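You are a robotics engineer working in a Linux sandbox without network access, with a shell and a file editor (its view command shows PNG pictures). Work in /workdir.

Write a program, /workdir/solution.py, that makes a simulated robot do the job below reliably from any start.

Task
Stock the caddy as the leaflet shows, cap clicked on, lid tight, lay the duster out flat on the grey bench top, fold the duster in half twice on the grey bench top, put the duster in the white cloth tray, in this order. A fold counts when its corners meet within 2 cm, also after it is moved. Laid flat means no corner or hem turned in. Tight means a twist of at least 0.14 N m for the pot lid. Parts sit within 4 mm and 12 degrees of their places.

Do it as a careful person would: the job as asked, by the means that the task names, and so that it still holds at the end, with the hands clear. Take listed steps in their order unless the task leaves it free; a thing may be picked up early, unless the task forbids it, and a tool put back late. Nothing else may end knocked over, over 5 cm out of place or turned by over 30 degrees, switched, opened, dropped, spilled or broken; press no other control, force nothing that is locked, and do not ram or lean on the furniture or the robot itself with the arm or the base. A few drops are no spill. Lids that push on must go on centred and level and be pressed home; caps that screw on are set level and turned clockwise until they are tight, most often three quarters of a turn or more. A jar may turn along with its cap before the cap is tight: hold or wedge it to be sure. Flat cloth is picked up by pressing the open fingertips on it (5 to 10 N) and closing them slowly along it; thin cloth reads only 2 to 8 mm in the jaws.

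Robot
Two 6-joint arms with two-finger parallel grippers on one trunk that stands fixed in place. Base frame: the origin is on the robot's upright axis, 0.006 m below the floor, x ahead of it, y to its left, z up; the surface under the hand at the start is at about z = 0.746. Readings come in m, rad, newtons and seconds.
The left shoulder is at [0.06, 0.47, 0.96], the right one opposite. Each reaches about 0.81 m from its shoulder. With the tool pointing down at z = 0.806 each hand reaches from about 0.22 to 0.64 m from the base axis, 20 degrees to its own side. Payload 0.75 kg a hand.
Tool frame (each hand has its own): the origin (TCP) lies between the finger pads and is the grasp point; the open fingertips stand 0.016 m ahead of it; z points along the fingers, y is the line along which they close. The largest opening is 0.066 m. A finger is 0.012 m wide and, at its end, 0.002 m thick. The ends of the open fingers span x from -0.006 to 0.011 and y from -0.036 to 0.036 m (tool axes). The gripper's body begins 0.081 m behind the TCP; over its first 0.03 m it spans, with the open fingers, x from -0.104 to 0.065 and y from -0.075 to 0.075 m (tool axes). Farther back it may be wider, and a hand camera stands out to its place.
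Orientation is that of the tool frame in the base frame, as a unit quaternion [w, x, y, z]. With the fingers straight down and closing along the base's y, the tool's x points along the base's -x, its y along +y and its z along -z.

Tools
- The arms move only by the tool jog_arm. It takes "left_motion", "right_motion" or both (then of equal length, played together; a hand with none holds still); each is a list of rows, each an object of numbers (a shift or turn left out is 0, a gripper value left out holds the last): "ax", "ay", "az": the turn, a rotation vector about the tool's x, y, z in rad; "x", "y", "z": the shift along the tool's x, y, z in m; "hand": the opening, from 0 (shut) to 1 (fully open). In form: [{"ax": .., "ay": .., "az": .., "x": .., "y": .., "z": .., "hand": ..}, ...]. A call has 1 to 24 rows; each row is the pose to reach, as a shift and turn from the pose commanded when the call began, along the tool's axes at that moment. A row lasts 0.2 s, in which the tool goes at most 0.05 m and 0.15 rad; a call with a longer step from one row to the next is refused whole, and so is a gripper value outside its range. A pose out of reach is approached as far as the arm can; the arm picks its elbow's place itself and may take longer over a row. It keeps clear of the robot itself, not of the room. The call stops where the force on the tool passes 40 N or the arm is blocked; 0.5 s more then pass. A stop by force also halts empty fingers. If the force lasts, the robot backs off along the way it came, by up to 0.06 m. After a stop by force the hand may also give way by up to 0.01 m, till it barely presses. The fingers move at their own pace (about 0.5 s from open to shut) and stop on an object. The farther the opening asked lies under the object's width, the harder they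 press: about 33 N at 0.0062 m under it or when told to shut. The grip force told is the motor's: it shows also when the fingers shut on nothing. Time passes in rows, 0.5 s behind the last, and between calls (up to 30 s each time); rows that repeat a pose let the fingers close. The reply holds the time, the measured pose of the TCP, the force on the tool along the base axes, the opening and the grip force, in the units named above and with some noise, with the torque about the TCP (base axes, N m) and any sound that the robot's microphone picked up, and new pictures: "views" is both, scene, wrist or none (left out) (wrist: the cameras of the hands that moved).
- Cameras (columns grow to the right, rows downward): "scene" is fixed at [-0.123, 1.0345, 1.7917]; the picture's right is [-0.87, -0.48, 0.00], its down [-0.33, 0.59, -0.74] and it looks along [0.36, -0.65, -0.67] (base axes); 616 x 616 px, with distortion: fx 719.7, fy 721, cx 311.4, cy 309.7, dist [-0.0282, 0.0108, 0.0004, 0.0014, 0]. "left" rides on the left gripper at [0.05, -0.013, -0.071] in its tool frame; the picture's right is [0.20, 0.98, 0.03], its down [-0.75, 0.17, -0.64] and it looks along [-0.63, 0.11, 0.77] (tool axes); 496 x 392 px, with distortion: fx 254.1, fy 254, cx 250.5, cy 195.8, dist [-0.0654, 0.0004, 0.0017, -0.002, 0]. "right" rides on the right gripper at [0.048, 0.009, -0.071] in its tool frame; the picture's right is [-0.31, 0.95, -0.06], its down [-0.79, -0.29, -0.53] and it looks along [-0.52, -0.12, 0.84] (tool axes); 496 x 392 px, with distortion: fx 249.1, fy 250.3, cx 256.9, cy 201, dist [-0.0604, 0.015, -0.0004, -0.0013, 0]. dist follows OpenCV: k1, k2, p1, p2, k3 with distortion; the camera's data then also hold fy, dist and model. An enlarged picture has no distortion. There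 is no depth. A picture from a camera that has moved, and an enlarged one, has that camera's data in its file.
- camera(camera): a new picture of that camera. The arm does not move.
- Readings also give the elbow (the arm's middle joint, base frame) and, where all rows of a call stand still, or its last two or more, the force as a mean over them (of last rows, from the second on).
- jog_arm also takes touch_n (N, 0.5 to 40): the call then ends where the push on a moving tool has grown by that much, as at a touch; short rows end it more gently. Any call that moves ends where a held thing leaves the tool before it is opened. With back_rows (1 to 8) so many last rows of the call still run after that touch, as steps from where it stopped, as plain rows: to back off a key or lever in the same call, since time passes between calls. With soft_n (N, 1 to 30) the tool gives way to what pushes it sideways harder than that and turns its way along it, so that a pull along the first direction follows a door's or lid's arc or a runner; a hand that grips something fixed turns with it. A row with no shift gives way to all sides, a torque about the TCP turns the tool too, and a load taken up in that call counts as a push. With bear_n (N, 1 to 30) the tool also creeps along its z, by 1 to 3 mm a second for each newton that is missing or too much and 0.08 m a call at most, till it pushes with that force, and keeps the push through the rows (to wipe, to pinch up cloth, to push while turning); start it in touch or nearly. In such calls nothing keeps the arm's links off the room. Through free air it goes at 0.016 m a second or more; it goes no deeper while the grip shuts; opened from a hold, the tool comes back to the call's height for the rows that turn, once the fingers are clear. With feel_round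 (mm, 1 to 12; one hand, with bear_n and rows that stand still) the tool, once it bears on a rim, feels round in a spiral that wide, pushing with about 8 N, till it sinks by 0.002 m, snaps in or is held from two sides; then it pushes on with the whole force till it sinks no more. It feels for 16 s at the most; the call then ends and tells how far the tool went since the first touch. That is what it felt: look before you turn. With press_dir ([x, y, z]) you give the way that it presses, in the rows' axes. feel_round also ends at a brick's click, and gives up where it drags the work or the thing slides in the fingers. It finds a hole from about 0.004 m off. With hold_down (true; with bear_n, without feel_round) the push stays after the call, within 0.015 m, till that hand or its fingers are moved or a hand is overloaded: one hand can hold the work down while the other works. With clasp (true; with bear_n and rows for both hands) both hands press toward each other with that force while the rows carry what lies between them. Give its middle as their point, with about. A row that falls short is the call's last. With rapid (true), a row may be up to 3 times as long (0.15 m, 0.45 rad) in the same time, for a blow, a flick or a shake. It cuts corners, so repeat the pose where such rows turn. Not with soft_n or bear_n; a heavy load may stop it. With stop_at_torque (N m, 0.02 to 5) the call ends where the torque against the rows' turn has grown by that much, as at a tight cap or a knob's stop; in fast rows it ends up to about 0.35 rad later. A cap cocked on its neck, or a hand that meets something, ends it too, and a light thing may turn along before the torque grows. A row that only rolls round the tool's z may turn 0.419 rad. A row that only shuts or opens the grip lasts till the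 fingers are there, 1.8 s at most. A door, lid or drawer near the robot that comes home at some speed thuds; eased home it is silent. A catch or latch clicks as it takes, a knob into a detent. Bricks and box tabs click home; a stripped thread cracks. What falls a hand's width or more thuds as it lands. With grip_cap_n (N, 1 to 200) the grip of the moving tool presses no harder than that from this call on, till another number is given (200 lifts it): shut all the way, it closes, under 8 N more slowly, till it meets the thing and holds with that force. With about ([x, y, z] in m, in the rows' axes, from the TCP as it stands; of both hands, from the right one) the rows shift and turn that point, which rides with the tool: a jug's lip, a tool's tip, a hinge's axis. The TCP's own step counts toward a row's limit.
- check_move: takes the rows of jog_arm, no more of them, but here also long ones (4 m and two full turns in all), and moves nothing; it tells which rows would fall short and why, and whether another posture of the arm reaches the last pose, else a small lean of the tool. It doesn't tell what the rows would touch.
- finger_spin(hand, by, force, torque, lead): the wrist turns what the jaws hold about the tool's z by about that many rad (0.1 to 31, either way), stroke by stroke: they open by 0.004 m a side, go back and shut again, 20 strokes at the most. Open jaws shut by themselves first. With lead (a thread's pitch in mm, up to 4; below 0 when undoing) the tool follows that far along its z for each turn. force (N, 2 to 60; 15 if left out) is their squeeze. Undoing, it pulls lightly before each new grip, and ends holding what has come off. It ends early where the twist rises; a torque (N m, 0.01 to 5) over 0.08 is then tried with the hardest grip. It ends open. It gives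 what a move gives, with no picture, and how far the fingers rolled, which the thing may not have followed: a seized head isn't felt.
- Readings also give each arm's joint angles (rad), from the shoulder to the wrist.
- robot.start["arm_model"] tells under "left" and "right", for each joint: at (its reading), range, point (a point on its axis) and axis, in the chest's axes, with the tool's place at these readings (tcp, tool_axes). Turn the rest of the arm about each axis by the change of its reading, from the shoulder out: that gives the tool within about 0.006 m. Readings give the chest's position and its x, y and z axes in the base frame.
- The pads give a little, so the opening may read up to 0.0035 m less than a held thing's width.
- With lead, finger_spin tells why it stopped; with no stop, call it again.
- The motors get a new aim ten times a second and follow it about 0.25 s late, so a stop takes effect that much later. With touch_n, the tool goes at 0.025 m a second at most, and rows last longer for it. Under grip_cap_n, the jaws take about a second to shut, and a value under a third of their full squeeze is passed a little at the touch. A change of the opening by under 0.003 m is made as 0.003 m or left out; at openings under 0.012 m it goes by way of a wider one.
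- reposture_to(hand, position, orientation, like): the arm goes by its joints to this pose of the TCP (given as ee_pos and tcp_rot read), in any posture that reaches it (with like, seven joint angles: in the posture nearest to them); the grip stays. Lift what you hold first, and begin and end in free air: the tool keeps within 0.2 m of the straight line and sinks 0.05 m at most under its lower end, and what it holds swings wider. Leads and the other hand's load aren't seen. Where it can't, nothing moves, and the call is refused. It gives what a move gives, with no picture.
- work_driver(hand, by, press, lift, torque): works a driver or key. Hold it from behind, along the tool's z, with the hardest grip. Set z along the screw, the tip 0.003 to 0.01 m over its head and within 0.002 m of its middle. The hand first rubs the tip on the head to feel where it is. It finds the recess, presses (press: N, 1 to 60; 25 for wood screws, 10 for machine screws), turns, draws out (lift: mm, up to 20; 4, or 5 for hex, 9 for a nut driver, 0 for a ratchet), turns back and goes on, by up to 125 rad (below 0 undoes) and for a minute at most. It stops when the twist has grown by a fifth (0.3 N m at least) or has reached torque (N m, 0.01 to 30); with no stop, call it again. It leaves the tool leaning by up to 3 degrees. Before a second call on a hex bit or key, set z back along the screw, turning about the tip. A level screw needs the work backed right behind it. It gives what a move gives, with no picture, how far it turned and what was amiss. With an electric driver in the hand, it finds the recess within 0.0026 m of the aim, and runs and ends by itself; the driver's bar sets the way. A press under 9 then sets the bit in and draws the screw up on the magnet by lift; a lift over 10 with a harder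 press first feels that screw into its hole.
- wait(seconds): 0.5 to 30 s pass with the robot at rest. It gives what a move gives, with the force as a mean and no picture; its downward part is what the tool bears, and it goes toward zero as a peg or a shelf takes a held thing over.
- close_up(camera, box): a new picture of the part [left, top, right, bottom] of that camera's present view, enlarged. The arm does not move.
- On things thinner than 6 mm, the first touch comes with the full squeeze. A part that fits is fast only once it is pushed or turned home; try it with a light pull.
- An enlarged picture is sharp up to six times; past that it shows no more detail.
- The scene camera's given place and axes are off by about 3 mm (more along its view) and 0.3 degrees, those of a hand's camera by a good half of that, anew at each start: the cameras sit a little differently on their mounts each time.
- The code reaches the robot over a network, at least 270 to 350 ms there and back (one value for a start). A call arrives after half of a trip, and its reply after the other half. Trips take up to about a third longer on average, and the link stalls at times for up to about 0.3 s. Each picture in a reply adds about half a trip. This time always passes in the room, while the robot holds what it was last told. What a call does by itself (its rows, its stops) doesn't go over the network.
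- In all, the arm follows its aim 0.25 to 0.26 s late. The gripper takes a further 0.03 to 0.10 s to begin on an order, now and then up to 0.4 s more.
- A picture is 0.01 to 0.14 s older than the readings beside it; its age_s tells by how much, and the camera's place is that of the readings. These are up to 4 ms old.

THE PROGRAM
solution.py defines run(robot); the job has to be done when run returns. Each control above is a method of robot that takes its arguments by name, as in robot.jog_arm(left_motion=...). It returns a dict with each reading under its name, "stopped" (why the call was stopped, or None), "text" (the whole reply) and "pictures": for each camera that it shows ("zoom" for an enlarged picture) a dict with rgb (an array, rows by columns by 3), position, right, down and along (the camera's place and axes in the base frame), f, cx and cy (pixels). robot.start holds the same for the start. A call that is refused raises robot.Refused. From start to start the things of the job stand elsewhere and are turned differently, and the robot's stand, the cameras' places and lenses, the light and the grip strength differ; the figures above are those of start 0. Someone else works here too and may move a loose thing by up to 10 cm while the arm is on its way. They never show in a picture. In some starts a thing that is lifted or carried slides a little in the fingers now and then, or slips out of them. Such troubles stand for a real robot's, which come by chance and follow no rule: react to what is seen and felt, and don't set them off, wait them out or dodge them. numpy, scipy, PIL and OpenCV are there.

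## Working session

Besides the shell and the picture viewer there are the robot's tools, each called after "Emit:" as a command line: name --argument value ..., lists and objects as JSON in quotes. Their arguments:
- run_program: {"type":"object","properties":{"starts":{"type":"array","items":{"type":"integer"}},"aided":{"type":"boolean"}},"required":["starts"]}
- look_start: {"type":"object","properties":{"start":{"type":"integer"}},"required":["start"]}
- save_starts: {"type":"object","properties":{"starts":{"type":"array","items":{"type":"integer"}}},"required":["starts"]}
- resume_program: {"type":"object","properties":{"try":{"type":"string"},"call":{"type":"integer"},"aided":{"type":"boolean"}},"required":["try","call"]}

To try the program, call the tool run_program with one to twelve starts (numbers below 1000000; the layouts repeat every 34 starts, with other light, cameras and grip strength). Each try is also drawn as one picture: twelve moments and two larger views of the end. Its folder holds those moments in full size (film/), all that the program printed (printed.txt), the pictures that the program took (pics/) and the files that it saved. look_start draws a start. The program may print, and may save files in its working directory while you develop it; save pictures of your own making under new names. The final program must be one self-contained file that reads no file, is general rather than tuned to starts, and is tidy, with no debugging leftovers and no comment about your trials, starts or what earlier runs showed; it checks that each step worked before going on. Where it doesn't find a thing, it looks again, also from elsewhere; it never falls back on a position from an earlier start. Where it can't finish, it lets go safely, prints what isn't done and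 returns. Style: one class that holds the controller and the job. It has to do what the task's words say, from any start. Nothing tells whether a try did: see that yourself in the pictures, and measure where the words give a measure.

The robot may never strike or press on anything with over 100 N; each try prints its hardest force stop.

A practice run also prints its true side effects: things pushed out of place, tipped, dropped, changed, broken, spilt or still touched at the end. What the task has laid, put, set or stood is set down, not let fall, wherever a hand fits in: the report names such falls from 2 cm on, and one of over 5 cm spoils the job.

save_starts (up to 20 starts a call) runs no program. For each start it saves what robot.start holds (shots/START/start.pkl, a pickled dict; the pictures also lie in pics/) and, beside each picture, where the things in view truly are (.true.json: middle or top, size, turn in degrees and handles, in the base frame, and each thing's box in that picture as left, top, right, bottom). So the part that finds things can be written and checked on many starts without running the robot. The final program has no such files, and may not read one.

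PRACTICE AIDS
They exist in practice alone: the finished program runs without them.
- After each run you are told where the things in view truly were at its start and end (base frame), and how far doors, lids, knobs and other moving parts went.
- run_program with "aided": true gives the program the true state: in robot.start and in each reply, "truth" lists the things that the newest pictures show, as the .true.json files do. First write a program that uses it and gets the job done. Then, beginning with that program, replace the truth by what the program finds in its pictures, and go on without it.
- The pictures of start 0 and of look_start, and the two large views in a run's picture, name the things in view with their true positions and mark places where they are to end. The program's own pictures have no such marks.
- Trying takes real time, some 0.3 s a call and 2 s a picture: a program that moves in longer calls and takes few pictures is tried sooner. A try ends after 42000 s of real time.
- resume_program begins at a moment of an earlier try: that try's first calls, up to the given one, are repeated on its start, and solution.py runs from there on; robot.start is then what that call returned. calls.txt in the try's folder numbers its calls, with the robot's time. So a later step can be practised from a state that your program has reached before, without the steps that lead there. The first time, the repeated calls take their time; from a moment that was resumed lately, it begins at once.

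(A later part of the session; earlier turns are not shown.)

```bash
cd /workdir && cat src/10_head.py && cat src/90_job.py && cat tmp/t9.py
```

```text
"""Stock the mould care caddy, then spread, fold and put away the duster.

All lengths are in metres and all poses are 4 x 4 matrices.  The work frame is
the base frame as the scene camera sees it; both arms are calibrated into it by
looking at the caddy, whose shape is known.
"""
import functools
import itertools

import cv2
import numpy as np
from scipy import ndimage
from scipy.optimize import least_squares

EX, EY, UP = np.eye(3)
HANDS = ("left", "right")
OTHER = {"left": "right", "right": "left"}

# The arms.  The left one counts its three rolling joints the other way round.
SENSE = {"left": -1.0, "right": 1.0}
SHOULDER = {"left": np.array([0.06, 0.47, 0.96]), "right": np.array([0.06, -0.47, 0.96])}
UPPER_ARM, FOREARM, HAND_LENGTH, ELBOW_SET = 0.30586, 0.3, 0.19975, 0.19595
JOINTS = [0, 1, 3, 4, 5, 6]
JOINT_LOW = np.array([-2.2, -1.2, 0.5, -2.85, 0.22, -2.85])
JOINT_HIGH = np.array([2.2, 1.14, 2.72, 2.85, 2.0, 2.85])
SWEEP_RANGE = np.array([[-2.2, -1.2, 0.6, -2.92, 0.15, -2.92], [2.2, 1.18, 2.79, 2.92, 2.03, 2.92]])
JOINT_SPARE = np.array([0.5, 0.075, 0.15, 0.18, 0.15, 0.18])
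FRICTION_LAG = np.array([0.0025, 0.012, 0.0075, 0.005, 0.004, 0.0035])
GRAVITY_LAG = np.array([0.0, 0.01, 0.008, 0.0, 0.003, 0.0])
STIFFNESS = np.array([150.0, 265.0, 227.0, 78.0, 37.0, 10.0])
PLATFORM_EDGE, PLATFORM_TOP = 0.172, 0.885
OPENING = 0.066
TIP = 0.016
TIPS = np.array([0.003, 0.0, TIP])
PADS = np.array([0.003, 0.0, 0.01])

# The things.  Each has its origin in the middle of its foot and z along its axis.
BENCH_HEIGHT = 0.74
BENCH_SIZE = (1.18, 0.68)
TRAY_SIZE, TRAY_FLOOR = (0.24, 0.19, 0.025), 0.004
DUSTER_SIZE = np.array([0.272, 0.354, 0.0])
DUSTER_AREA = DUSTER_SIZE[0] * DUSTER_SIZE[1]
HEM_INSET, END_INSET = 0.03, 0.02
ANY_WAY = np.array([[np.cos(angle), np.sin(angle), 0.0] for angle in np.arange(6) * np.pi / 6])
# Swings that set the hanging duster down: the hands' lead over the landing place, and their height less the duster's.
# The gentle one spreads it; the sharp ones also throw out a corner that is tucked under.
SWING = [(-0.086, -0.002), (-0.026, -0.002), (0.034, -0.002), (-0.002, -0.029), (-0.038, -0.057), (-0.064, -0.093),
         (-0.082, -0.115), (-0.094, -0.129)]
WHIPS = [[(-0.15, 0.0), (-0.075, -0.005), (-0.013, -0.003), (-0.092, -0.034), (-0.087, -0.105), (-0.115, -0.14)],
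         [(-0.19, 0.0), (-0.1, 0.0), (0.0, 0.0), (-0.075, -0.06), (-0.11, -0.13), (-0.13, -0.16)],
         [(-0.16, 0.0), (-0.08, 0.0), (0.0, 0.0), (-0.07, -0.02), (-0.13, -0.12), (-0.16, -0.18)]]
# The hands' way down to a hem's place: how far back, how high, how much the duster hangs, the twist.
ALOFT = (0.16, 0.36, 1.0, -0.15)
LAYING = [(0.14, 0.13, 1.0), (0.09, 0.08, 0.85, 0.18), (0.025, 0.055, 0.5, 0.18), (0.002, 0.028, 0.1, 0.25)]
# The stops of a hand that comes from the duster's side: the place of its lower fingertip (from a corner along that side,
# inward and up), its opening, how far it points ahead and down, and how far it has turned over.
ENTRY = np.array([(*spot, 0.05, -0.3, 0.68, 0.0) for spot in [
    (0.12, -0.027, 0.033), (0.12, -0.027, 0.012), (0.105, -0.027, 0.005), (0.105, -0.016, 0.004), (0.105, -0.006, 0.004),
    (0.105, 0.013, 0.004), (0.08, 0.023, 0.004), (END_INSET, 0.019, 0.003)]])
UNROLLING = np.array([(*spot, 0.05, -0.3, 0.68, 0.0) for spot in [
    (0.08, 0.028, 0.004), (0.04, 0.028, 0.004), (0.01, 0.024, 0.004), (-0.02, 0.012, 0.004)]])
LEAVING = np.array([(0.0, 0.0, 0.0, 0.0), (0.0, 0.0, 0.0, 0.014), (0.0, 0.0, 0.0, 0.024), (0.0, -0.02, 0.01, 0.024),
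                    (0.0, -0.04, 0.06, 0.024)]) @ np.eye(4, 7)
# For each fold: how far the hands point ahead, how far they draw the duster in as they lift it, and where they lay its
# end from the other one, to allow for the way that the layers creep when they are carried.
FOLDS = [(0.05, 0.05, np.array([-0.003, -0.002, 0.0])), (-0.15, 0.075, np.array([0.008, 0.0008, 0.0]))]
# The duster's rim with no, one and two folds: its least and most length and width, and its deepest dent.
FOLDED = [((0.346, 0.2675), (0.374, 0.292), 0.0112), ((0.338, 0.118), (0.37, 0.147), 0.018), ((0.16, 0.122), (0.19, 0.156), 0.018)]
REST_SIZE = (0.08, 0.13, 0.012)
REST_PLATE, REST_RAIL, RAIL_AT = (0.08, 0.13, 0.004), (0.008, 0.13, 0.012), 0.028
LEAFLET_WIDTH = 0.42
LEAFLET_RISE = np.array([0.0, 0.146, 0.267])
CADDY_SIZE = (0.19, 0.096, 0.03)
BOXES = {"caddy": CADDY_SIZE, "tray": TRAY_SIZE, "rest": REST_SIZE, "duster": (0.19, 0.19, 0.055)}
HOLES = {"pot": (0.058, 0.018, 0.023), "oil": (-0.005, 0.018, 0.01485),
         "can": (-0.064, 0.018, 0.01835), "stone": (0.058, -0.031, 0.00935),
         "rod": (-0.005, -0.031, 0.00785), "brush": (-0.064, -0.031, 0.00835)}
RADIUS = {"can": 0.0175, "oil": 0.014, "pot": 0.022, "cap": 0.0175, "lid": 0.0235,
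          "brush": 0.007, "rod": 0.006, "stone": 0.006}
HEIGHT = {"can": 0.101, "oil": 0.1, "pot": 0.052, "cap": 0.027, "lid": 0.0125,
          "brush": 0.112, "rod": 0.11, "stone": 0.1}
GRIP_AT = {"can": 0.064, "oil": 0.046, "pot": 0.037, "cap": 0.014, "lid": 0.009,
           "brush": 0.072, "rod": 0.086, "stone": 0.078}
TOW_AT, TOW_LAG = {"can": 0.054, "lid": 0.006}, 0.025
LOW_GRIP_AT = {"brush": 0.038, "rod": 0.048, "stone": 0.042}
# The parts in the leaflet's order: their hole, and the heights of their foot when it
# is home, when it meets the rim and when it is clear of what it goes into or onto.
SEATS = {"can": ("can", 0.007, 0.03, 0.03), "oil": ("oil", 0.007, 0.03, 0.03),
         "pot": ("pot", 0.007, 0.03, 0.03), "cap": ("can", 0.087, 0.094, 0.108),
         "lid": ("pot", 0.0535, 0.059, 0.059), "brush": ("brush", 0.007, 0.03, 0.03),
         "rod": ("rod", 0.007, 0.03, 0.03), "stone": ("stone", 0.007, 0.03, 0.03)}
STANDING = ("leaflet", "duster", "tray", "rest", "lid", "cap", "can", "oil", "pot")
LEANS = (0.0, 0.2, -0.2, 0.35, -0.4, 0.5, 0.65, 0.8, 0.95)
# Coloured bands: radius, from, to, colour, whether the lower and the upper face have it too.
BANDS = {"can": [(0.0176, 0.025, 0.074, "green", False, False), (0.005, 0.101, 0.101, "any", False, True)],
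         "oil": [(0.014, 0.001, 0.058, "orange", True, True)],
         "pot": [(0.017, 0.052, 0.052, "yellow", False, True)],
         "cap": [(0.0175, 0.0, 0.0265, "green", True, True)],
         "lid": [(0.0235, 0.0, 0.012, "red", True, True)]}
# The bars: number of sides, length of the sided part, its colour.
BARS = {"brush": (8, 0.08, "red"), "rod": (6, 0.11, "brass"), "stone": (4, 0.1, "slate")}
NOZZLE = [(0.0078, 0.069, 0.078, "black", True, True), (0.0017, 0.088, 0.1, "black", False, True)]
POT_WALL = [(0.0216, 0.001, 0.036, "any", True, False)]
BRISTLES = [(0.0062, 0.086, 0.112, "brass", False, True)]
# Colours after white balance: hue and its tolerance in degrees, least saturation.
HUES = {"blue": (216, 26, 0.28), "green": (136, 32, 0.2), "red": (1, 22, 0.33),
        "orange": (28, 19, 0.38), "yellow": (42, 21, 0.21), "wood": (34, 24, 0.2), "brass": (42, 21, 0.56),
        "cloth": (38, 30, 0.3), "maroon": (325, 58, 0.17)}
LOOK_ALIKES = (("can", "cap"), ("oil", "pot", "rest", "rod"), ("pot", "duster"), ("lid", "brush"))


# ---------------------------------------------------------------- geometry

def unit(v):
    v = np.asarray(v, float)
    return v / (np.linalg.norm(v, axis=-1, keepdims=True) + 1e-12)


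def length(v):
    return np.linalg.norm(v, axis=-1)


def flat(v):
    return np.asarray(v) * [1.0, 1.0, 0.0]


def bearing(v):
    return np.arctan2(v[1], v[0])


def heading(angle):
    return np.stack([np.cos(angle), np.sin(angle), np.zeros_like(angle, float)], -1)


def wrap(angle):
    return (angle + np.pi) % (2 * np.pi) - np.pi


def ramp(value, start, end):
    return np.clip((value - start) / (end - start), 0.0, 1.0)


def turn(vector):
    return cv2.Rodrigues(np.array(vector, float))[0]


def turn_vector(rotation):
    axis = (rotation - rotation.T)[[2, 0, 1], [1, 2, 0]] / 2
    cosine = (np.trace(rotation) - 1) / 2
    if cosine < -0.9:
        return cv2.Rodrigues(np.array(rotation))[0].ravel()
    return unit(axis) * np.arctan2(length(axis), cosine) if length(axis) > 1e-4 else axis


def about_z(angle):
    c, s = np.cos(angle), np.sin(angle)
    return np.array([[c, -s, 0.0], [s, c, 0.0], [0.0, 0.0, 1.0]])


def about_y(angle):
    c, s = np.cos(angle), np.sin(angle)
    return np.array([[c, 0.0, s], [0.0, 1.0, 0.0], [-s, 0.0, c]])


def swing(start, end):
    """The shortest rotation that takes one direction to another."""
    axis = np.cross(unit(start), unit(end))
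    return turn(unit(axis) * np.arctan2(length(axis), unit(start) @ unit(end)))


def pose(rotation, place):
    result = np.eye(4)
    result[:3, :3], result[:3, 3] = rotation, place
    return result


def inverse(frame):
    return pose(frame[:3, :3].T, -frame[:3, 3] @ frame[:3, :3])


def carry(frame, points):
    return np.asarray(points) @ frame[:3, :3].T + frame[:3, 3]


def shifted(frame, by):
    return pose(frame[:3, :3], frame[:3, 3] + by)


def hinge(rotation, pivot):
    return pose(rotation, pivot - rotation @ pivot)


def nudge(six):
    return pose(turn(six[:3]), six[3:6])


def six_of(frame):
    return np.r_[turn_vector(frame[:3, :3]), frame[:3, 3]]


def between(start, end, part):
    return start @ nudge(part * six_of(inverse(start) @ end))


def pointing_down(yaw, lean=0.0, toward=None):
    """A tool orientation: the camera faces along yaw, the fingers lean toward a bearing."""
    side = np.cross(heading(yaw if toward is None else toward), UP)
    return turn(lean * side) @ about_z(yaw) @ np.diag([-1.0, 1.0, -1.0])


def box_corners(size):
    """The corners of a box that stands on the origin, the upper four first, clockwise."""
    signs = [(1, 1), (1, -1), (-1, -1), (-1, 1)]
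    return np.array([[x / 2, y / 2, z] for z in (1, 0) for x, y in signs]) * size


def segment_gap(points, start, end):
    along = end - start
    part = np.clip(((points - start) * along).sum(-1) / ((along ** 2).sum(-1) + 1e-12), 0, 1)
    return length(points - start - part[..., None] * along)


def arm_frames(hand, q):
    """The elbow's place and the tool's pose at these joint angles."""
    sense = SENSE[hand]
    waist = about_z(sense * q[0])
    forearm = waist @ about_y(q[1] + q[2])
    tool = forearm @ about_z(sense * q[3]) @ about_y(q[4]) @ about_z(sense * q[5])
    elbow = SHOULDER[hand] + UPPER_ARM * waist @ about_y(q[1] + ELBOW_SET)[:, 2]
    return elbow, pose(tool, elbow + FOREARM * forearm[:, 2] + HAND_LENGTH * tool[:, 2])


def forward(hand, q):
    return arm_frames(hand, q)[1]


def backward(hand, tool):
    """Joint angles for a tool pose, elbow up; out of reach the arm comes out straight."""
    sense = SENSE[hand]
    wrist = tool[:3, 3] - HAND_LENGTH * tool[:3, 2] - SHOULDER[hand]
    cosine = (wrist @ wrist - UPPER_ARM ** 2 - FOREARM ** 2) / (2 * UPPER_ARM * FOREARM)
    bend = np.arccos(min(max(cosine, -1.0), 1.0))
    rise = (np.arctan2(np.hypot(wrist[0], wrist[1]), wrist[2])
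            - np.arctan2(FOREARM * np.sin(bend), UPPER_ARM + FOREARM * np.cos(bend)))
    rest = (about_z(bearing(wrist)) @ about_y(rise + bend)).T @ tool[:3, :3]
    return np.array([sense * bearing(wrist), rise - ELBOW_SET, bend + ELBOW_SET,
                     sense * bearing(rest[:, 2]), np.arccos(min(max(rest[2, 2], -1.0), 1.0)),
                     sense * np.arctan2(rest[2, 1], -rest[2, 0])])


def joint_rates(hand, q, point=(0.0, 0.0, 0.0)):
    """How the tool turns, and a point that rides with it moves, with each joint."""
    here = forward(hand, q)
    moved = [forward(hand, q + 1e-5 * step) for step in np.eye(6)]
    return np.array([np.r_[turn_vector(tool[:3, :3] @ here[:3, :3].T), carry(tool, point) - carry(here, point)]
                     for tool in moved]).T / 1e-5


def joint_room(q):
    """How far a posture stays inside the range that the arm works well in."""
    return min((q - JOINT_LOW).min(), (JOINT_HIGH - q).min())


@functools.lru_cache(maxsize=None)
def hand_points(width):
    """Points on the hand's surface, in tool axes, at this opening."""
    sections = np.array([(-0.06, -0.026, 0.027, 0.007, 0.028), (-0.04, -0.026, 0.027, 0.007, 0.026),
                         (-0.02, -0.017, 0.016, 0.004, 0.019), (-0.003, -0.009, 0.012, 0.0, 0.01),
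                         (0.007, -0.005, 0.01, 0.0, 0.005), (TIP, 0.0, 0.007, 0.0, 0.002)])
    half = []
    for z in np.arange(TIP, -0.06, -0.0065):
        back, front, inner, outer = (np.interp(z, sections[:, 0], column) for column in sections.T[1:])
        half += [(x, width / 2 + outer, z) for x in np.linspace(back, front, int((front - back) / 0.008) + 2)]
        half += [(x, width / 2 + y, z) for x in (back, front) for y in (inner, (inner + outer) / 2)]
    half += itertools.product((-0.022, 0.0, 0.022), (0.0, 0.025, 0.05, 0.076), (-0.073, -0.098))
    half += itertools.product((0.045, 0.064), (0.0, 0.027), (-0.072, -0.09))
    half += [(x, y, z) for y in (0.0, 0.025) for x, z in
             [(-0.04, -0.086), (-0.07, -0.112), (-0.09, -0.103), (-0.106, -0.096), (-0.116, -0.118),
              (-0.075, -0.137), (-0.035, -0.17), (0.03, -0.17)]]
    return np.vstack([half, np.array(half) * [1, -1, 1]])


def grip_of(along, lean, ahead=0.0):
    """The pose in the tool's frame of a thing that is held so far from its foot, at this lean."""
    rotation = about_y(lean) @ np.diag([-1.0, 1.0, -1.0])
    return pose(rotation, PADS + ahead * UP - along * rotation[:, 2])


def body_points(name):
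    """Points on the surface of a round thing."""
    ring = RADIUS[name] * heading(np.arange(8) * np.pi / 4)
    return np.vstack([ring + part * HEIGHT[name] * UP for part in (0.0, 0.25, 0.5, 0.75, 1.0)])


def distance_to(name, frame, points):
    """How far points are from a thing; below zero inside it."""
    x, y, z = carry(inverse(frame), points).T
    if name in RADIUS:
        radius = RADIUS[name] + 0.001 * (name in BARS)
        if name == "oil":
            radius = np.interp(z, (0.06, 0.072, 0.081, 0.084), (radius, 0.009, 0.009, 0.005))
        gaps = [np.hypot(x, y) - radius, z - HEIGHT[name], -z]
    elif name == "leaflet":
        slope = unit(LEAFLET_RISE)
        gaps = [np.abs(x) - LEAFLET_WIDTH / 2, z * slope[1] - y * slope[2] - 0.005, z - LEAFLET_RISE[2]]
    else:
        size = BOXES[name]
        gaps = [np.abs(x) - size[0] / 2, np.abs(y) - size[1] / 2, z - size[2]]
        if name == "rest":
            gaps[2] = np.clip(np.abs(np.abs(x) - RAIL_AT) - REST_RAIL[0] / 2, gaps[2], z - REST_PLATE[2])
        elif name == "tray":
            gaps[2] = np.clip(-np.maximum(*gaps[:2]) - 0.004, gaps[2], z - 0.004)
    return np.linalg.norm(np.maximum(gaps, 0), axis=0) + np.minimum(np.max(gaps, 0), 0)

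    # ------------------------------------------------------------ the job

    def recover(self):
        """After a mishap: note what the hands have lost, and raise them."""
        self.call("wait", seconds=1.0)
        if self.site is not None:
            self.shed_duster()
        for hand in HANDS:
            if self.held[hand] and not self.holds(hand, self.held[hand][0]):
                name, spot = self.held[hand][0], flat(self.load_pose(hand)[:3, 3])
                self.held[hand], self.lost[name] = None, spot + self.level * UP
                if name != "cap" and length(spot - flat(self.seat(name)[:3, 3])) < 0.02:
                    self.seated.append(name)
            if not self.held[hand]:
                self.set_jaws(hand, self.width(hand) + 0.012)
            tool = self.tool(hand)
            tips = carry(tool, TIPS)
            if tips[2] < self.level + 0.15:
                raised = self.within_reach(hand, tool[:3, :3], flat(tips) + (self.level + 0.17) * UP)
                if self.tips(OTHER[hand])[2, 3] > self.level + 0.19:
                    self.make_room(hand, [self.posture(hand, raised)])
                self.slide(hand, raised)
        if "caddy" in self.lost:
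            self.refind_caddy()
            del self.lost["caddy"]

    def achieve(self, step, tries):
        """Do a step, again if something goes wrong."""
        for self.mishaps in range(tries):
            try:
                if self.mishaps:
                    self.recover()
                return step()
            except (RuntimeError, self.robot.Refused) as error:
                self.note('FAILED', getattr(step, '__name__', None) or step.args, error)  #D
                trouble = error
        raise RuntimeError(trouble)

    def prepare(self):
        """Find the things and calibrate the arms."""
        self.find_caddy()
        self.find_bench()
        self.survey(STANDING, self.bench[:3, 3], 1)
        for hand in (OTHER[self.stocker], self.stocker):
            self.travel(OTHER[hand], self.resting_posture(OTHER[hand], away_from=self.caddy_corners() + 0.2 * UP))
            if not self.calibrate(hand):
                raise RuntimeError(f"the {hand} hand's camera doesn't see the caddy")
        if self.refind_caddy() > 0.004:
            raise RuntimeError("the caddy was moved")
        self.find_bench(HANDS)
        missing = [name for name in STANDING if name not in self.place]
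        if missing:
            self.survey(missing, self.place["caddy"][:3, 3] / 2 + self.bench[:3, 3] / 2 - 0.1 * EX, 8)

    def locate(self, name):
        """Find a thing whose place is not known."""
        bars = [bar for bar in BARS if bar not in self.seated]
        if name not in BARS:
            self.survey([name], self.lost.get(name, self.bench[:3, 3]), 9 + 5 * self.mishaps)
        elif name in self.lost:
            self.find_bars(bars, self.lost.pop(name))
        else:
            if "rest" not in self.place:
                self.locate("rest")
            near = self.place["rest"][:3, 3]
            if not self.find_bars(bars, near) and name not in self.place:
                self.place = {thing: frame for thing, frame in self.place.items() if thing not in bars}
                self.refute("rest")
            elif name not in self.place and self.mishaps:
                self.find_bars([name], near + 0.13 * heading(2.4 * self.mishaps))
        if name not in self.place:
            raise RuntimeError(f"the {name} was not found")

    def stock(self, name):
        hand, helper = self.stocker, OTHER[self.stocker]
        for _ in range(8):
            if name in self.seated:
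                return self.check_seat(name)
            if self.held[hand]:
                self.fit_in(hand)
            elif self.held[helper]:
                (self.hand_over if name in BARS else self.put_aside)(helper)
            elif name in self.place:
                if not any(self.best_placing(hand, (name, grip_of(GRIP_AT[name], lean)), self.seat(name), ("caddy", SEATS[name][0]))
                           for lean in LEANS[:-1]):
                    self.draw_near(name)
                (self.fetch_bar if name in BARS else self.fetch)(name)
            else:
                self.locate(name)
        raise RuntimeError(f"the {name} is not in its place")

    def withdraw(self):
        """Set down what the hands still hold and take them clear of the work."""
        self.recover()
        for hand in HANDS:
            if self.held[hand]:
                self.put_aside(hand)
        self.park(np.vstack([self.extent(name) for name in self.place] or [self.level * UP]))

    def steps(self):
        """The job's steps in their order: what is to be done, the method for it and its number of tries."""
        yield "find the things", self.prepare, 4
        for name in SEATS:
            yield f"put the {name} in its place", functools.partial(self.stock, name), 14
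            if name == "lid":
                yield "tighten the lid", self.tighten_lid, 4
        yield "make room for the duster", self.clear_site, 4
        yield "lay out and fold the duster", self.fold_duster, 12
        yield "put the duster in the tray", self.put_away, 5
        yield "put the caddy back", self.return_caddy, 2

    def work(self):
        steps = list(self.steps())
        try:
            while steps:
                self.achieve(*steps[0][1:])
                self.mark({13: 'cal', 7: 'tight', 4: 'stocked', 3: 'site', 2: 'folded', 1: 'away', 0: 'end'}.get(len(steps) - 1, 'part'))  #D
                del steps[0]
        except Exception as error:
            self.note(traceback.format_exc())  #D
            print(f"Stopped: {error}. Not done: {'; '.join(step[0] for step in steps)}.")
        try:
            self.achieve(self.withdraw, 3)
        except RuntimeError as error:
            print(f"The hands are not clear: {error}.")


def run(robot):
    Job(robot).work()
from dev.util import *
import re
D=[]
for d in sorted(sum((glob.glob(f'runs/{g}') for g in ('126_*','129_*','133_*','140_*')),[])):
    T=open(d+'/notes.txt').read().split('\n');seen=set();V_=None
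    for l in T:
        if '] grips' in l:
            n=int(l[1:l.index(' ')])
            if n in seen: continue
            seen.add(n)
            if l.endswith('False') and os.path.exists(f'{d}/state_{n}_seen.pkl'):
                j=Dev.__new__(Dev);j.__dict__.update(pickle.load(open(f'{d}/state_{n}_seen.pkl','rb')))
                if j.hangs>9: continue
                V_=V_ or views(d[5:]);vs=[load(V_[k]) for k in (n-1,n)];g=level_grid(flat(j.place['duster'][:3,3])+j.level*UP,.3,.0015);rim=rim_of(np.maximum(j.cloth_chart(vs,g+.002*UP),0),g)
                p=np.array([float(x) for x in re.findall(r'-?\d+\.\d*',l.split('grips')[1])][:4]).reshape(2,2);C=rim_corners(rim);cs=[min(C,key=lambda c:length(c[0][:2]-x)) for x in p]
                D.append((d,n,rim,cs));print(d[5:],j.hangs,j.pulls,l,round(ring_area(rim)/DUSTER_AREA,2),j.site[:2,3],{k:round(distance_to(k,j.place[k],np.array([c[0] for c in cs])).min()*1e3) for k in ('leaflet','caddy')})
pickle.dump(D,open('tmp/unreach.pkl','wb'))
```

```bash
cd /workdir && cat src/70_cloth.py | sed -n 408,960p
```

```text
        self.note('grips', side, first[0][:2], second[0][:2], [len(s) for s in options.values()], bool(pair))  #D
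        return pair and (pair[1], outward, side)

    def reach_hem(self, rim):
        """How to take the best hem in reach; or None, after a pull that brings one into reach or into sight."""
        hems = self.hems(rim)[:3]
        for corners in hems:
            grips = self.hem_grips(rim, *corners)
            if grips:
                return grips
        for near, far in (sorted((corner[0] for corner in corners), key=lambda tip: tip[0]) for corners in hems):
            if far[0] - near[0] > 0.15 and self.pulls < 2:
                return self.draw_corner(rim, [(length(rim - near).argmin(), near + 0.075 * unit((rim.mean(0) - near) * EY))])
        return self.pull_out(rim)

    def span(self):
        return length(self.tips("left")[:3, 3] - self.tips("right")[:3, 3])

    def hem_poses(self, line, span, back, height, hanging, twist=0.0):
        """The poses of fingertips that hold a hem so far back from a frame's y axis, where it is to lie, and so high."""
        poses, (stances, outward, side) = {}, self.hem
        for hand in HANDS:
            spot = carry(line, [-side * (HEM_INSET + back), -SENSE[hand] * span / 2, height])
            for part in np.linspace(hanging, 0, 8):
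                poses[hand] = pose(self.corner_hold(hand, stances[hand], outward[hand], side * line[:3, 0], part, twist), spot)
                q = self.posture(hand, self.within_reach(hand, poses[hand][:3, :3], spot))
                if (self.clearance(hand, q, 0.0, ("duster", "bench")) > 0.012
                        and carry(self.tool(hand, q), hand_points(0.0))[:, 2].min() > self.level + min(0.015, height - 0.01)):
                    break
            if part < hanging: self.note('   less hanging', hand, back, height, hanging, part)  #D
        return poses

    def hem_line(self, side, depth=DUSTER_SIZE[0]):
        """Where on a side of the site the held hem is to lie when so much cloth hangs from it."""
        spare = (depth - DUSTER_SIZE[0]) / 2
        return self.site @ pose(np.eye(3), [side * (DUSTER_SIZE[0] + spare - 0.024) / 2 - 0.012 + (side > 0) * 1.2 * spare,
                                            np.clip(-self.site[1, 3], -abs(spare), abs(spare)), 0])

    def hang(self, stances, side):
        """Lift the duster by the corners that the hands have pinched, and stretch the hem; gives the span of the hands."""
        self.snap('pinched', self.place["duster"][:3, 3], (0.3, 0.36, 0.02))  #D
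        span, widest = np.clip(self.span() - 0.015, 0.18, 0.27), max(self.span() - 0.01, 0.31)
        reached, line = 0.0, self.hem_line(side)
        self.place["duster"] = self.site
        lifted, aloft = self.raised(stances, 0.08), self.hem_poses(line, span, *ALOFT)
        midway = {hand: pose(between(lifted[hand], aloft[hand], 0.6)[:3, :3], (lifted[hand] + aloft[hand])[:3, 3] / 2) for hand in HANDS}
        apart = (midway["right"] - midway["left"])[:3, 3]
        midway = self.raised(midway, 0.06, {hand: SENSE[hand] * unit(apart) for hand in HANDS}, (span - length(apart)) / 2)
        try:
            self.sweep([lifted, midway, aloft], 0.025)
        except RuntimeError:
            if self.tips("left")[2, 3] < midway["left"][2, 3]:
                self.sweep([lifted, self.raised(stances, 0.01)])
            raise
        while span < widest and self.span() > max(reached + 0.0108, span - 0.0075):
            self.check_hold(HANDS)
            span, reached = min(span + 0.015, widest), self.span()
            self.sweep([self.hem_poses(line, span, *ALOFT)])
            self.note('   span', span, self.span(), self.force('left'), self.force('right'))  #D
        self.snap('hanging', self.site[:3, 3], (0.2, 0.4, 0.38))  #D
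        self.check_hold(HANDS)
        return self.span()

    def fling(self, line, span, depth, swing_path):
        """Swing the hanging duster, so that its lower hem lands on the far side of the site from a line, its edge leading."""
        rows = [self.hem_poses(line, span, depth - 0.024 + lead, depth + rise, 1, -0.15) for lead, rise in swing_path]
        self.sweep([self.hem_poses(line, span, *ALOFT), rows[0]], 0.02)
        self.follow(self.joint_rows(rows[1:]), touching=True, rapid=True)
        self.snap('flung', self.site[:3, 3], (0.36, 0.4, 0.1))  #D

    def lay_hem(self, line, span, width):
        """Bring the held hem down to a line, its corners trailing outward, and stroke them out by so much."""
        self.sweep([*(self.hem_poses(line, span, *stop) for stop in LAYING),
                    self.hem_poses(line, span - 0.02, 0.005, 0.01, 0, 0.15), self.hem_poses(line, span, 0.0, 0.004, 0)], 0.012)
        self.snap('down', line[:3, 3], (0.3, span + 0.1, 0.02))  #D
        ends, side = self.hem_poses(line, span, 0.0, 0.0, 0), self.hem[2]
        ways = {hand: unit(side * line[:3, 0] - SENSE[hand] * line[:3, 1]) for hand in HANDS}
        self.stroke(ends, np.r_[0, np.linspace(0, width, 7), width], 3.0, ways)
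        self.sweep([self.raised(ends, 0.07, ways, width / 2)], touching=False)

    def shed_duster(self):
        """Part the hands, and lay down what they still hold of the duster, drawing it toward the site's near corners."""
        if self.hand_gap({}) < 0.02:
            way = unit(flat(np.subtract(*(carry(self.tool(hand), -0.1 * UP) for hand in HANDS))))
            self.sweep([{hand: shifted(self.tips(hand), 0.01 * UP - 0.025 * SENSE[hand] * way) for hand in HANDS}])
        holds = {hand: self.tips(hand) for hand in HANDS if self.holds_cloth(hand)}
        if any(tips[2, 3] > self.level + 0.07 for tips in holds.values()):
            stops = [{hand: pose(swing(tips[:3, 2], -UP) @ tips[:3, :3], self.site_corner(hand, side, 0.085) + way)
                      for hand, tips in holds.items()} for side, way in ((1, 0.25 * UP), (-1, 0.015 * UP - 0.04 * EX))]
            for hand in set(HANDS) - set(holds):
                self.go({hand: self.standby(hand)}, {})
            self.sweep(stops, 0.025)

    def spread(self, rim):
        """Hang the duster by a hem and draw it over the site; a heap with no hem is pulled wider."""
        if self.hangs >= 22:
            raise RuntimeError("the duster does not lie flat")
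        grips = self.reach_hem(rim) if self.hangs or self.pulls > 1 else self.pull_out(rim)
        if not grips:
            return
        stances, outward, side = grips
        self.pulls += 1
        stances = self.take_aim(stances, rim)
        same_hem = self.hem and self.hem[2] * sum(outward.values()) @ self.site[:3, 0] > 1
        self.repeats = self.repeats + 1 if same_hem else 0
        self.hem, self.folds, self.hangs, self.pulls = grips, 0, self.hangs + 1, 0
        stances, gathered = self.pinch(stances, 0.04, 4.5, {hand: 1.5 * way for hand, way in outward.items()})
        span = self.hang(stances, side)
        depth = DUSTER_SIZE[int(span < 0.26)]
        line = self.hem_line(side, depth)
        self.note('LAY', depth, self.hangs > 1)  #D
        for swing_path in WHIPS[:self.hangs - 1][::-1] or [SWING]:
            self.fling(line, span, depth, swing_path)
        self.lay_hem(line, span, min(gathered + 0.006, OPENING))

    # ------------------------------------------------------------ folding

    def lies_square(self, rim, folds):
        """Whether a rim is that of the duster with so many folds, with no side dented or corner blunted beyond its ripples."""
        box, (least, most, dent) = rim_box(rim), FOLDED[folds]
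        sides, ripples = length(np.roll(box, -1, 0) - box).reshape(2, 2), 0.0 if folds else 0.004 * ramp(self.hangs, 5, 12)
        return (((least < sides + ripples) & (sides < most)).all()
                and length(even_ring(box)[:, None] - rim).min(1).max() < dent + ripples / 2
                and (folds > 0 or bluntness(rim, box) < 0.0284 + ripples / 2))

    @staticmethod
    def frame_of(rim, way):
        """The middle of an oblong rim, with x along the sides that are nearest to a way."""
        box = rim_box(rim)
        sides = np.roll(box, -1, 0) - box
        along = max(unit(sides - np.roll(sides, 2, 0)), key=lambda side: side @ way)
        return pose(about_z(bearing(along)), box.mean(0))

    def corners_of(self, rim, side):
        """The corners at the near (-1) or far (1) end of an oblong rim, as frames whose x leads away from the robot."""
        axes, box = self.frame_of(rim, EX)[:3, :3], rim_box(rim)
        return {hand: pose(axes, box[(box @ axes @ [side, -SENSE[hand], 0]).argmax()]) for hand in HANDS}

    def track(self, corners):
        """Where the duster's far corners have got to."""
        area = np.vstack([carry(corner, box_corners((0.24, 0.14, 0))) for corner in corners.values()])
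        views, found = [self.look("scene", area), *map(self.look, HANDS)], {}
        for hand, corner in corners.items():
            def pattern(x, y):
                out, far = np.maximum(x, -SENSE[hand] * y), np.maximum(np.abs(x), np.abs(y))
                return -np.clip(out / 0.001, -1, 1) * (np.abs(out) < 0.009) * (far < 0.045)

            grid = level_grid(carry(corner, 0.002 * UP), 0.09, 0.001)
            score, frame = match_pattern(self.cloth_chart(views, grid), grid, pattern, 0.05, bearing(corner[:, 0]) + np.arange(-3, 4) * 0.07,
                                         length(grid - corner[:3, 3]) < 0.04)[0]
            found[hand] = shifted(corner, flat((frame - corner)[:3, 3]) * (score > 0.7))
            self.note('cloth track', hand, score, frame[:2, 3] * 1000, (frame - corner)[:2, 3] * 1000, self.own())  #D
        return found

    def side_hold(self, hand, corner, stop, steeper):
        """The pose of fingertips at a stop beside a corner, if the hand points down by so much more."""
        (along, inward, height, width, slant, slope, angle), sense = stop, SENSE[hand]
        way = heading(sense * (np.pi / 2 - slant))
        rotation = (about_y(angle) @ turn(0.85 * np.cos(angle) * np.cross(UP, way))
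                    @ np.column_stack([sense * np.cross(UP, way), sense * UP, way]))
        rotation = turn((slope + steeper + np.arcsin(rotation[2, 2])) * unit(np.cross(UP, rotation[:, 2]))) @ rotation
        spot = [along, sense * (inward + 0.01 * steeper * ramp(angle, 0, 0.8)), height]
        tips = corner @ pose(rotation, spot) @ pose(np.eye(3), np.sign(np.cos(angle)) * sense * width / 2 * EY)
        overturned = wrap(self.postures({hand: tips})[hand][5] - 2.89)
        return tips @ pose(about_z(-sense * overturned * (0 < overturned < 1.2)), 0)

    def side_room(self, hand, corner, stop):
        """How much room a hand has at a stop beside a corner, and how much steeper it has to be for that."""
        options = []
        for steeper in np.arange(6) * 0.1:
            q = self.postures({hand: self.side_hold(hand, corner, stop, steeper)})[hand]
            options.append((min(self.clearance(hand, q, round(stop[3], 3), ("duster", "bench")), joint_room(q) + 0.12), steeper))
            if options[-1][0] > 0.009:
                break
        return max(options)

    def side_path(self, corners, stops):
        """The stances of hands that go through some stops beside their corners and keep clear of the other things."""
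        paths = [[self.side_hold(hand, corner, stop, steeper) for stop, steeper in
                  zip(stops, ndimage.maximum_filter1d([self.side_room(hand, corner, stop)[1] for stop in stops], 3))]
                 for hand, corner in corners.items()]
        return [dict(zip(corners, poses)) for poses in zip(*paths)]

    def side_stroke(self, corners, stops):
        """Open or shut the hands as they go through some stops."""
        stops = np.vstack([stops, stops[-1]])
        self.press(self.side_path(corners, stops), stops[:, 3], 0.0)

    def arc(self):
        """The stops of hands that turn the duster's near end over for its next fold."""
        half, (slant, drawn, _) = DUSTER_SIZE[self.folds] / 2, FOLDS[self.folds]
        return np.array([(max(half - (half - END_INSET) * np.cos(angle) - drawn, END_INSET), ENTRY[-1, 1],
                          0.003 + 0.002 * (1 + self.folds) * angle + (half - END_INSET) * (0.81 * sine + 0.2 * sine ** 4),
                          0.0, slant, 0.83 + (slant - 0.5) * sine ** 2, min(angle, 0.97 * np.pi))
                         for angle in np.linspace(0, np.pi, 13) for sine in [np.sin(angle)]])

    def can_fold(self, corners, most=0.5):
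        """Whether both hands have room to fold the duster by some near corners, being steeper by so much at most."""
        return all(room > 0.004 and steeper <= most for stop in [*self.arc()[-1] + LEAVING[3:], *ENTRY, *self.arc()]
                   for hand, corner in corners.items() for room, steeper in [self.side_room(hand, corner, stop)])

    def folding_place(self, start):
        """The place nearest to a start where the duster lies ready for its next fold and leaves both hands room."""
        size, options = np.array([DUSTER_SIZE[self.folds], DUSTER_SIZE[1 - self.folds] / (1 + self.folds), 0]), []
        for x, y, yaw in itertools.product(np.arange(0.385 + 0.02 * self.folds, 0.52, 0.015),
                                           np.arange(-7, 8) * 0.0125 * (1 + self.folds), np.arange(-3, 4) * 0.15):
            frame = pose(about_z(yaw), [x, y, self.level])
            rim = carry(frame, even_ring(box_corners(size)[:4], 0.034))
            room = min(self.bench_margin(rim).min() + 0.012,
                       *(distance_to(name, place, rim).min() for name, place in self.place.items() if name != "duster"))
            reach = max(length(flat(carry(frame, size * [0.5, -0.5 * SENSE[hand], 0]) - SHOULDER[hand])) for hand in HANDS)
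            if room > 0.006:
                cost = (0.8 + 2.2 * self.folds) * reach + length(frame[:3, 3] - start) + 0.1 * abs(yaw)
                options.append((5 * min(room, 0.03) - cost, frame))
        options.sort(key=lambda option: -option[0])
        for (doubt, most), (_, frame) in itertools.product(((0.02, 0.15), (0.01, 0.35), (0.0, 0.5)), options[:150]):
            if self.can_fold({hand: frame @ pose(np.eye(3), (size / 2 + doubt * EY) * [-1, -SENSE[hand], 0]) for hand in HANDS}, most):
                self.note('folding place', most, frame[:2, 3], bearing(frame[:, 0]))  #D
                return frame
        raise RuntimeError("there is no room for the next fold")

    def swivel(self, rim):
        """Slide and turn the duster with both hands, as far toward the place for its next fold as they allow."""
        frame = self.frame_of(rim, self.place["duster"][:3, 0] if self.folds else max(np.diff(rim_box(rim), axis=0), key=length))
        goal = self.folding_place(frame[:3, 3])
        if not self.folds:
            goal = goal @ pose(about_z(np.copysign(np.pi / 2, frame[:3, 0] @ goal[:3, 1])), 0)
        for part, apart in itertools.product((1.0, 0.6, 0.3), (0.11, 0.09)):
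            end = pose(between(frame, goal, part)[:3, :3], goal[:3, 3])
< truncated lines 230-285 >
...der it; a ruck that is too low is raised more."""
        for again in range(4):
            if again:
                self.hover_over(self.raised({hand: stance}, 0.06), OPENING, True)
                self.raise_rucks({hand: stance}, {hand: corner}, 0.018 + 0.004 * again)
            self.sweep([self.raised({hand: self.tips(hand)}, 0.05)], 0.015, touching=False)
            outlook = self.side_path({hand: corner}, ENTRY[:2])
            self.hover_over(outlook[0], ENTRY[0, 3], True)
            self.sweep(outlook[1:], 0.012, touching=False)
            along, inward, height = self.find_ruck(hand, corner)
            if height > 0.004:
                entry = self.side_path({hand: corner}, ENTRY[2:-1] + [along - ENTRY[2, 0], inward] @ np.eye(2, 7))
                for stop in entry[:3]:
                    self.sweep([stop], 0.012, touching=False)
                    self.note('   near', (self.tips(hand) - stop[hand])[:3, 3] * 1000, self.force(hand))  #D
                self.sweep(entry[3:], 0.006)
                if self.finger_covered(hand):
                    return True
                self.sweep(entry[-2::-1], 0.012)
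        return False

    def untuck(self, rim, hand, side):
        """Run a finger along under the duster's side and out at a corner that is tucked under; the other hand holds it down."""
        near, stances, aims = self.ruck_sides(rim)
        if self.enter_ruck(hand, stances.pop(hand), aims[hand] @ near[hand]):
            corner = aims[hand] @ self.corners_of(rim, side)[hand]
            U = np.array([(a, b, h, w, -0.3, 0.68, 0.0) for a, b, h, w in V['U']]) * [-side, 1, 1, 1, -side, 1, 1]
            for stop, u in zip(self.side_path({hand: corner}, U), U):
                if abs(u[3] - self.width(hand)) > 0.01:
                    self.side_stroke({hand: corner}, np.linspace(last, u, 8))
                else:
                    self.sweep([stop], 0.01)
                last = u
                self.peek(hand)  #D
        self.sweep([self.raised({hand: self.tips(hand)}, 0.05)], touching=False)
        self.stroke(stances, OPENING - np.linspace(0.022, 0, 5), 3.0, {other: -near[other][:3, 0] for other in stances})
        self.sweep([self.raised({other: self.tips(other) for other in stances}, 0.05)], touching=False)

    def take_side(self, hand, corner):
        """Slide the finger that is under the duster's side to a corner, and shut the hand if it gets there.

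        Gives the corner as it has come to lie and how far it stands out beyond the fingers.
        """
        for left in (1, 0):
            self.sweep(self.side_path({hand: corner}, ENTRY[-1:]), 0.008)
            end = self.overhang(hand, corner)
            self.note('   slid', hand, end, self.own())  #D
            if end < END_INSET + 0.008 or not left:
                break
            corner = corner @ pose(np.eye(3), max(END_INSET - end, -0.025) * EX)
        if end < END_INSET + 0.016:
            self.side_stroke({hand: corner}, np.linspace(ENTRY[-1], self.arc()[0], 8))
        return corner, end

    def holds_layers(self, hand):
        """Whether a hand holds every layer of the duster: after the first fold, more than it held for that one."""
        if not self.holds_cloth(hand):
            return False
        width = np.mean([self.width(hand)] + [self.call("wait", seconds=0.5)[hand + "_grip_width"] for _ in range(3)])
        self.note('   layers', hand, width)  #D
        if not self.folds:
            self.ply = min(self.ply, max(width, 0.0016))
        return not self.folds or width > self.ply + 0.0003 - 0.0001 * self.pulls

    def take_sides(self, rim):
        """Take the duster's near corners from the sides, one hand after the other, so that one always holds it in place.

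        Gives how each hand's own camera sees the duster shifted, the corners and how far they stand out; or None.
        """
        (corners, stances, aims), near, ends = self.ruck_sides(rim), {}, {}
        for hand in HANDS:
            if self.enter_ruck(hand, stances[hand], aims[hand] @ corners[hand]):
                near[hand], ends[hand] = self.take_side(hand, aims[hand] @ corners[hand])
            if not self.holds_layers(hand):
                self.pulls += 1
                for other, corner in near.items():
                    self.leave_sides({other: corner}, self.arc()[0] + self.width(other) * np.eye(7)[3])
                self.note('NO GRIP', hand)  #D
                return self.sweep([self.raised({other: self.tips(other) for other in HANDS}, 0.05)], touching=False)
        return aims, near, ends

    def leave_sides(self, corners, stop):
        """Open the hands at a stop and draw them out to the sides."""
        self.side_stroke(corners, stop + LEAVING[:3])
        self.sweep(self.side_path(corners, stop + LEAVING[3:]), 0.012, touching=False)

    def overhang(self, hand, corner):
        """How far the duster's end stands out beyond the finger that is under it near a corner."""
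        finger = flat(carry(self.tips(hand), -SENSE[hand] * self.width(hand) / 2 * EY)) + (self.level + 0.005) * UP
        beyond = np.arange(0.08, 0.0, -0.001)
        grid = carry(pose(corner[:3, :3], finger), np.outer(np.arange(0, 0.022, 0.002), SENSE[hand] * EY) - beyond[:, None, None] * EX)
        covered = np.median(self.cloth_chart([self.look(hand)], grid), 1) > 0.3
        return beyond[covered.argmax()] if covered.any() else 0.0

    def fold(self, rim):
        """Take the duster's near end from both sides and turn it over onto the far end."""
        arc, grips = self.arc(), self.take_sides(rim)
        if not grips:
            return
        aims, near, ends = grips
        for hand in HANDS: self.note('GRIP', hand, self.width(hand), ends[hand], self.in_tool(hand))  #D
        for done, lifted in ((0, 2), (2, 6)):
            self.sweep(self.side_path(near, arc[done + 1:lifted + 1]), 0.014)
            if not all(map(self.holds_cloth, HANDS)):
                self.note('NO HOLD', lifted)  #D
                self.sweep(self.side_path(near, arc[lifted - 1::-1]), 0.014)
                return self.leave_sides(near, arc[0])
        _, drawn, offset = FOLDS[self.folds]
        far = {hand: aims[hand] @ corner @ pose(np.eye(3), offset - (arc[-1, 0] + ends[hand]) * EX)
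               for hand, corner in self.track(self.corners_of(rim - 0.8 * drawn * near["left"][:3, 0], 1)).items()}
        self.place["duster"] = between(*far.values(), 0.5) @ pose(about_z(-np.pi / (2 - self.folds)), (0.75 * DUSTER_SIZE[self.folds] - drawn) * EX)
        self.folds, self.pulls = self.folds + 1, 0
        self.sweep(self.side_path(far, arc[7:]), 0.013)
        self.snap('down', self.place["duster"][:3, 3], (0.3, 0.38, 0.1)); self.note('steeper', [[round(self.side_room(h, far[h], s)[1] * 10) for s in arc] for h in HANDS])  #D
        self.leave_sides(far, arc[-1])

    def fold_duster(self):
        """Lay the duster out flat and fold it twice; each look at it tells what is to be done next."""
        for _ in range(30):
            rim = self.see_duster()
            self.mark('seen')  #D
            folds = next((folds for folds in range(self.folds + 1) if self.lies_square(rim, folds)), None)
            if folds is None:
                self.spread(rim)
                continue
            self.folds, near = folds, self.corners_of(rim, -1)
            if folds == 2:
                return
            if (length((near["left"] - near["right"])[:, 3]) < 0.31) == folds and self.can_fold(near):
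                self.fold(rim)
            else:
                self.swivel(rim)
        raise RuntimeError("the duster is not folded")

    # ------------------------------------------------------------ putting away

    def find_tray(self):
        """Take the tray's place and turn from above; gives the hand's view of it, or None if it is too far."""
        for _ in range(3):
            if "tray" not in self.place:
                self.locate("tray")
            guess = self.place["tray"][:3, 3]
            hand = self.nearer_hand(guess)
            if not self.hover(hand, guess, 0.39):
                return None
            view = self.look(hand)
            score, self.place["tray"] = match_tray(view, guess)
            self.note('tray', score, self.miss('tray', self.place["tray"])); self.draw(view, outline_of("tray"), self.place["tray"], 'tray')  #D
            if score < 0.3:
                self.refute("tray")
            elif length(self.place["tray"][:3, 3] - guess) < 0.05:
                return view
        raise RuntimeError("the tray was not found")

    def shove(self, rim, hand, goal):
        """Slide and turn the folded duster with one hand, as far toward a pose as the arm allows."""
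        frame = self.frame_of(rim, self.place["duster"][:3, 0])
        step = six_of(inverse(frame) @ goal)
        for part in (1.0, 0.6, 0.3, 0.0):
            goal = frame @ nudge(step * [0, 0, part, 1, 1, 0])
            moves = [between(frame, goal, part) @ inverse(frame) for part in (0.5, 1.0)]
            for _, path in self.stances(hand, frame[:3, 3], ANY_WAY, moves):
                stances = {hand: path[0]}
                self.take_aim(stances, rim)
                self.place["duster"] = goal
                return self.rub(stances, frame, goal, 0.06, 3.0)
        raise RuntimeError("the duster is out of reach")

    def pat(self, rim):
        """Press on the corners of the folded duster's open end, where the top layer tends to curl up."""
        frame = self.frame_of(rim, self.place["duster"][:3, 0])
        for corner in sorted(rim_box(rim), key=lambda corner: corner @ frame[:3, 0])[:2]:
            options = [(merit, {hand: path[0]}) for hand in HANDS
                       for merit, path in self.stances(hand, corner + 0.018 * unit(frame[:3, 3] - corner), ANY_WAY, width=0.016)[:1]]
            if options:
                self.rub(self.take_aim(max(options, key=lambda option: option[0])[1], rim), frame, frame, 0.012, 5.0)

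    def towpath(self, nose, via):
        """The poses of the folded duster's nose as it is towed by way of a place into the middle of the tray."""
        middle = self.place["tray"][:3, 3]
        way = unit(middle - via)
        for _ in range(3):
            stops = np.array([nose[:3, 3], carry(nose, 0.04 * EX), via, middle + 0.077 * way])
            gone = np.r_[0, np.cumsum(length(np.diff(stops, axis=0)))]
            spots = np.transpose([np.interp(np.linspace(0, gone[-1], 40), gone, column) for column in stops.T])
            poses = [nose]
            for spot in spots[1:]:
                way = unit(spot - carry(poses[-1], -0.09 * EX))
                poses.append(pose(about_z(bearing(way)), spot))
        return poses

    def tow_duster(self, rim, hand):
        """Take the folded duster by its last crease and draw it over the rim into the tray."""
        tray, frame = self.place["tray"], self.frame_of(rim, self.place["duster"][:3, 0])
        nose = frame @ pose(np.eye(3), (DUSTER_SIZE[1] / 4 - 0.036) * EX)
        vias = tray[:3, 3] + np.vstack([far * heading(np.arange(48) * np.pi / 24) for far in (0.06, 0.1, 0.15, 0.2)])
        paths = [self.towpath(nose, via) for via in vias
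                 if length(flat(via - SHOULDER[hand])) < 0.72 and unit(tray[:3, 3] - via) @ unit(via - nose[:3, 3]) > -0.2]
        for path in sorted(paths, key=lambda path: abs(path[-1][:3, 0] @ tray[:3, 1]) + 30 * length(path[20][:3, 3] - path[19][:3, 3])):
            gone = np.arange(40) * length(path[20][:3, 3] - path[19][:3, 3])
            heights = np.minimum(0.016 + 0.7 * gone, np.interp(gone[::-1], (0.0, 0.012, 0.025, 0.045), (0.008, 0.045, 0.07, 0.09)))
            moves = [shifted(stop, height * UP) @ inverse(nose) for stop, height in zip(path, heights)]
            options = self.stances(hand, nose[:3, 3], nose[:3, 0], [shifted(stop, 0.04 * UP) @ inverse(nose) for stop in path[3::4]])
            if options:
                break
        else:
            raise RuntimeError("the tray is out of reach")
        self.note('tow', path[-1][:3, 0] @ tray[:3, 1], [p[:2, 3] for p in path[::13]], 'lean', np.arccos(-options[0][1][0][2, 2]))  #D
        tips = shifted(self.take_aim({hand: options[0][1][0]}, rim)[hand], 0.005 * UP)
        self.pinch({hand: pose(turn(0.1 * nose[:3, 1]) @ tips[:3, :3], tips[:3, 3])}, 0.048, 3.0, {hand: nose[:3, 0]})
        self.snap('gripped', frame[:3, 3], (0.3, 0.2, 0.04))  #D
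        self.place["duster"] = pose(path[-1][:3, :3], tray[:3, 3])
        self.sweep([{hand: move @ tips} for move in moves], 0.016)
        self.play({hand: [self.aim[hand]] * 3}, {hand: 0.03})
        self.sweep([self.raised({hand: self.tips(hand)}, 0.08)], touching=False)

    def see_in_tray(self):
        """The duster's rim as a hand's camera sees it from above, if its middle is in the tray."""
        view, middle = self.find_tray(), self.place["tray"][:3, 3] + TRAY_FLOOR * UP
        if view is None:
            raise RuntimeError("the tray is out of reach")
        grid = level_grid(middle + 0.008 * UP, 0.24, 0.0015)
        rim = rim_of(np.maximum(self.cloth_chart([view], grid), 0), grid - 0.004 * UP)
        if rim is not None: self.cloth_note([view], rim)  #D
        return rim if rim is not None and length(rim.mean(0) - middle) < 0.08 else None

    def put_away(self):
        """Turn the folded duster's last crease toward the tray, tow it in, slide it clear of the walls and pat it down."""
        self.find_tray()
        hand, tray = self.nearer_hand(self.place["tray"][:3, 3]), self.place["tray"]
        start = carry(self.site, [-0.01, -0.06 * SENSE[hand], 0])
        entry = min(carry(tray, [0.12 * EX, -0.12 * EX]), key=lambda end: length(end - start))
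        start, patted = pose(about_z(bearing(entry - start)), start), self.mishaps > 1
        for attempt in range(9):
            rim = self.see_in_tray() if length(self.place["duster"][:3, 3] - tray[:3, 3]) < 0.1 else None
            if rim is not None:
                tray = self.place["tray"]
                self.note('in tray', outside_box(*carry(inverse(tray), rim).T[:2], TRAY_SIZE).max())  #D
                if outside_box(*carry(inverse(tray), rim).T[:2], TRAY_SIZE).max() > (0.0 if self.mishaps or attempt > 4 else -0.005):
                    self.shove(rim, hand, tray @ pose(about_z(np.pi * (tray[:3, 0] @ self.place["duster"][:3, 0] < 0)), 0))
                elif patted:
                    return
                else:
                    self.pat(rim)
                    patted = True
                continue
            rim = self.see_duster()
            miss = six_of(inverse(start) @ self.frame_of(rim, self.place["duster"][:3, 0]))
            if abs(miss[2]) > 0.3 or length(miss[3:]) > 0.04:
                self.shove(rim, hand, start)
                continue
            if not self.mishaps:
                self.pat(rim)
            self.tow_duster(rim, hand)
        raise RuntimeError("the duster is not in the tray")
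```

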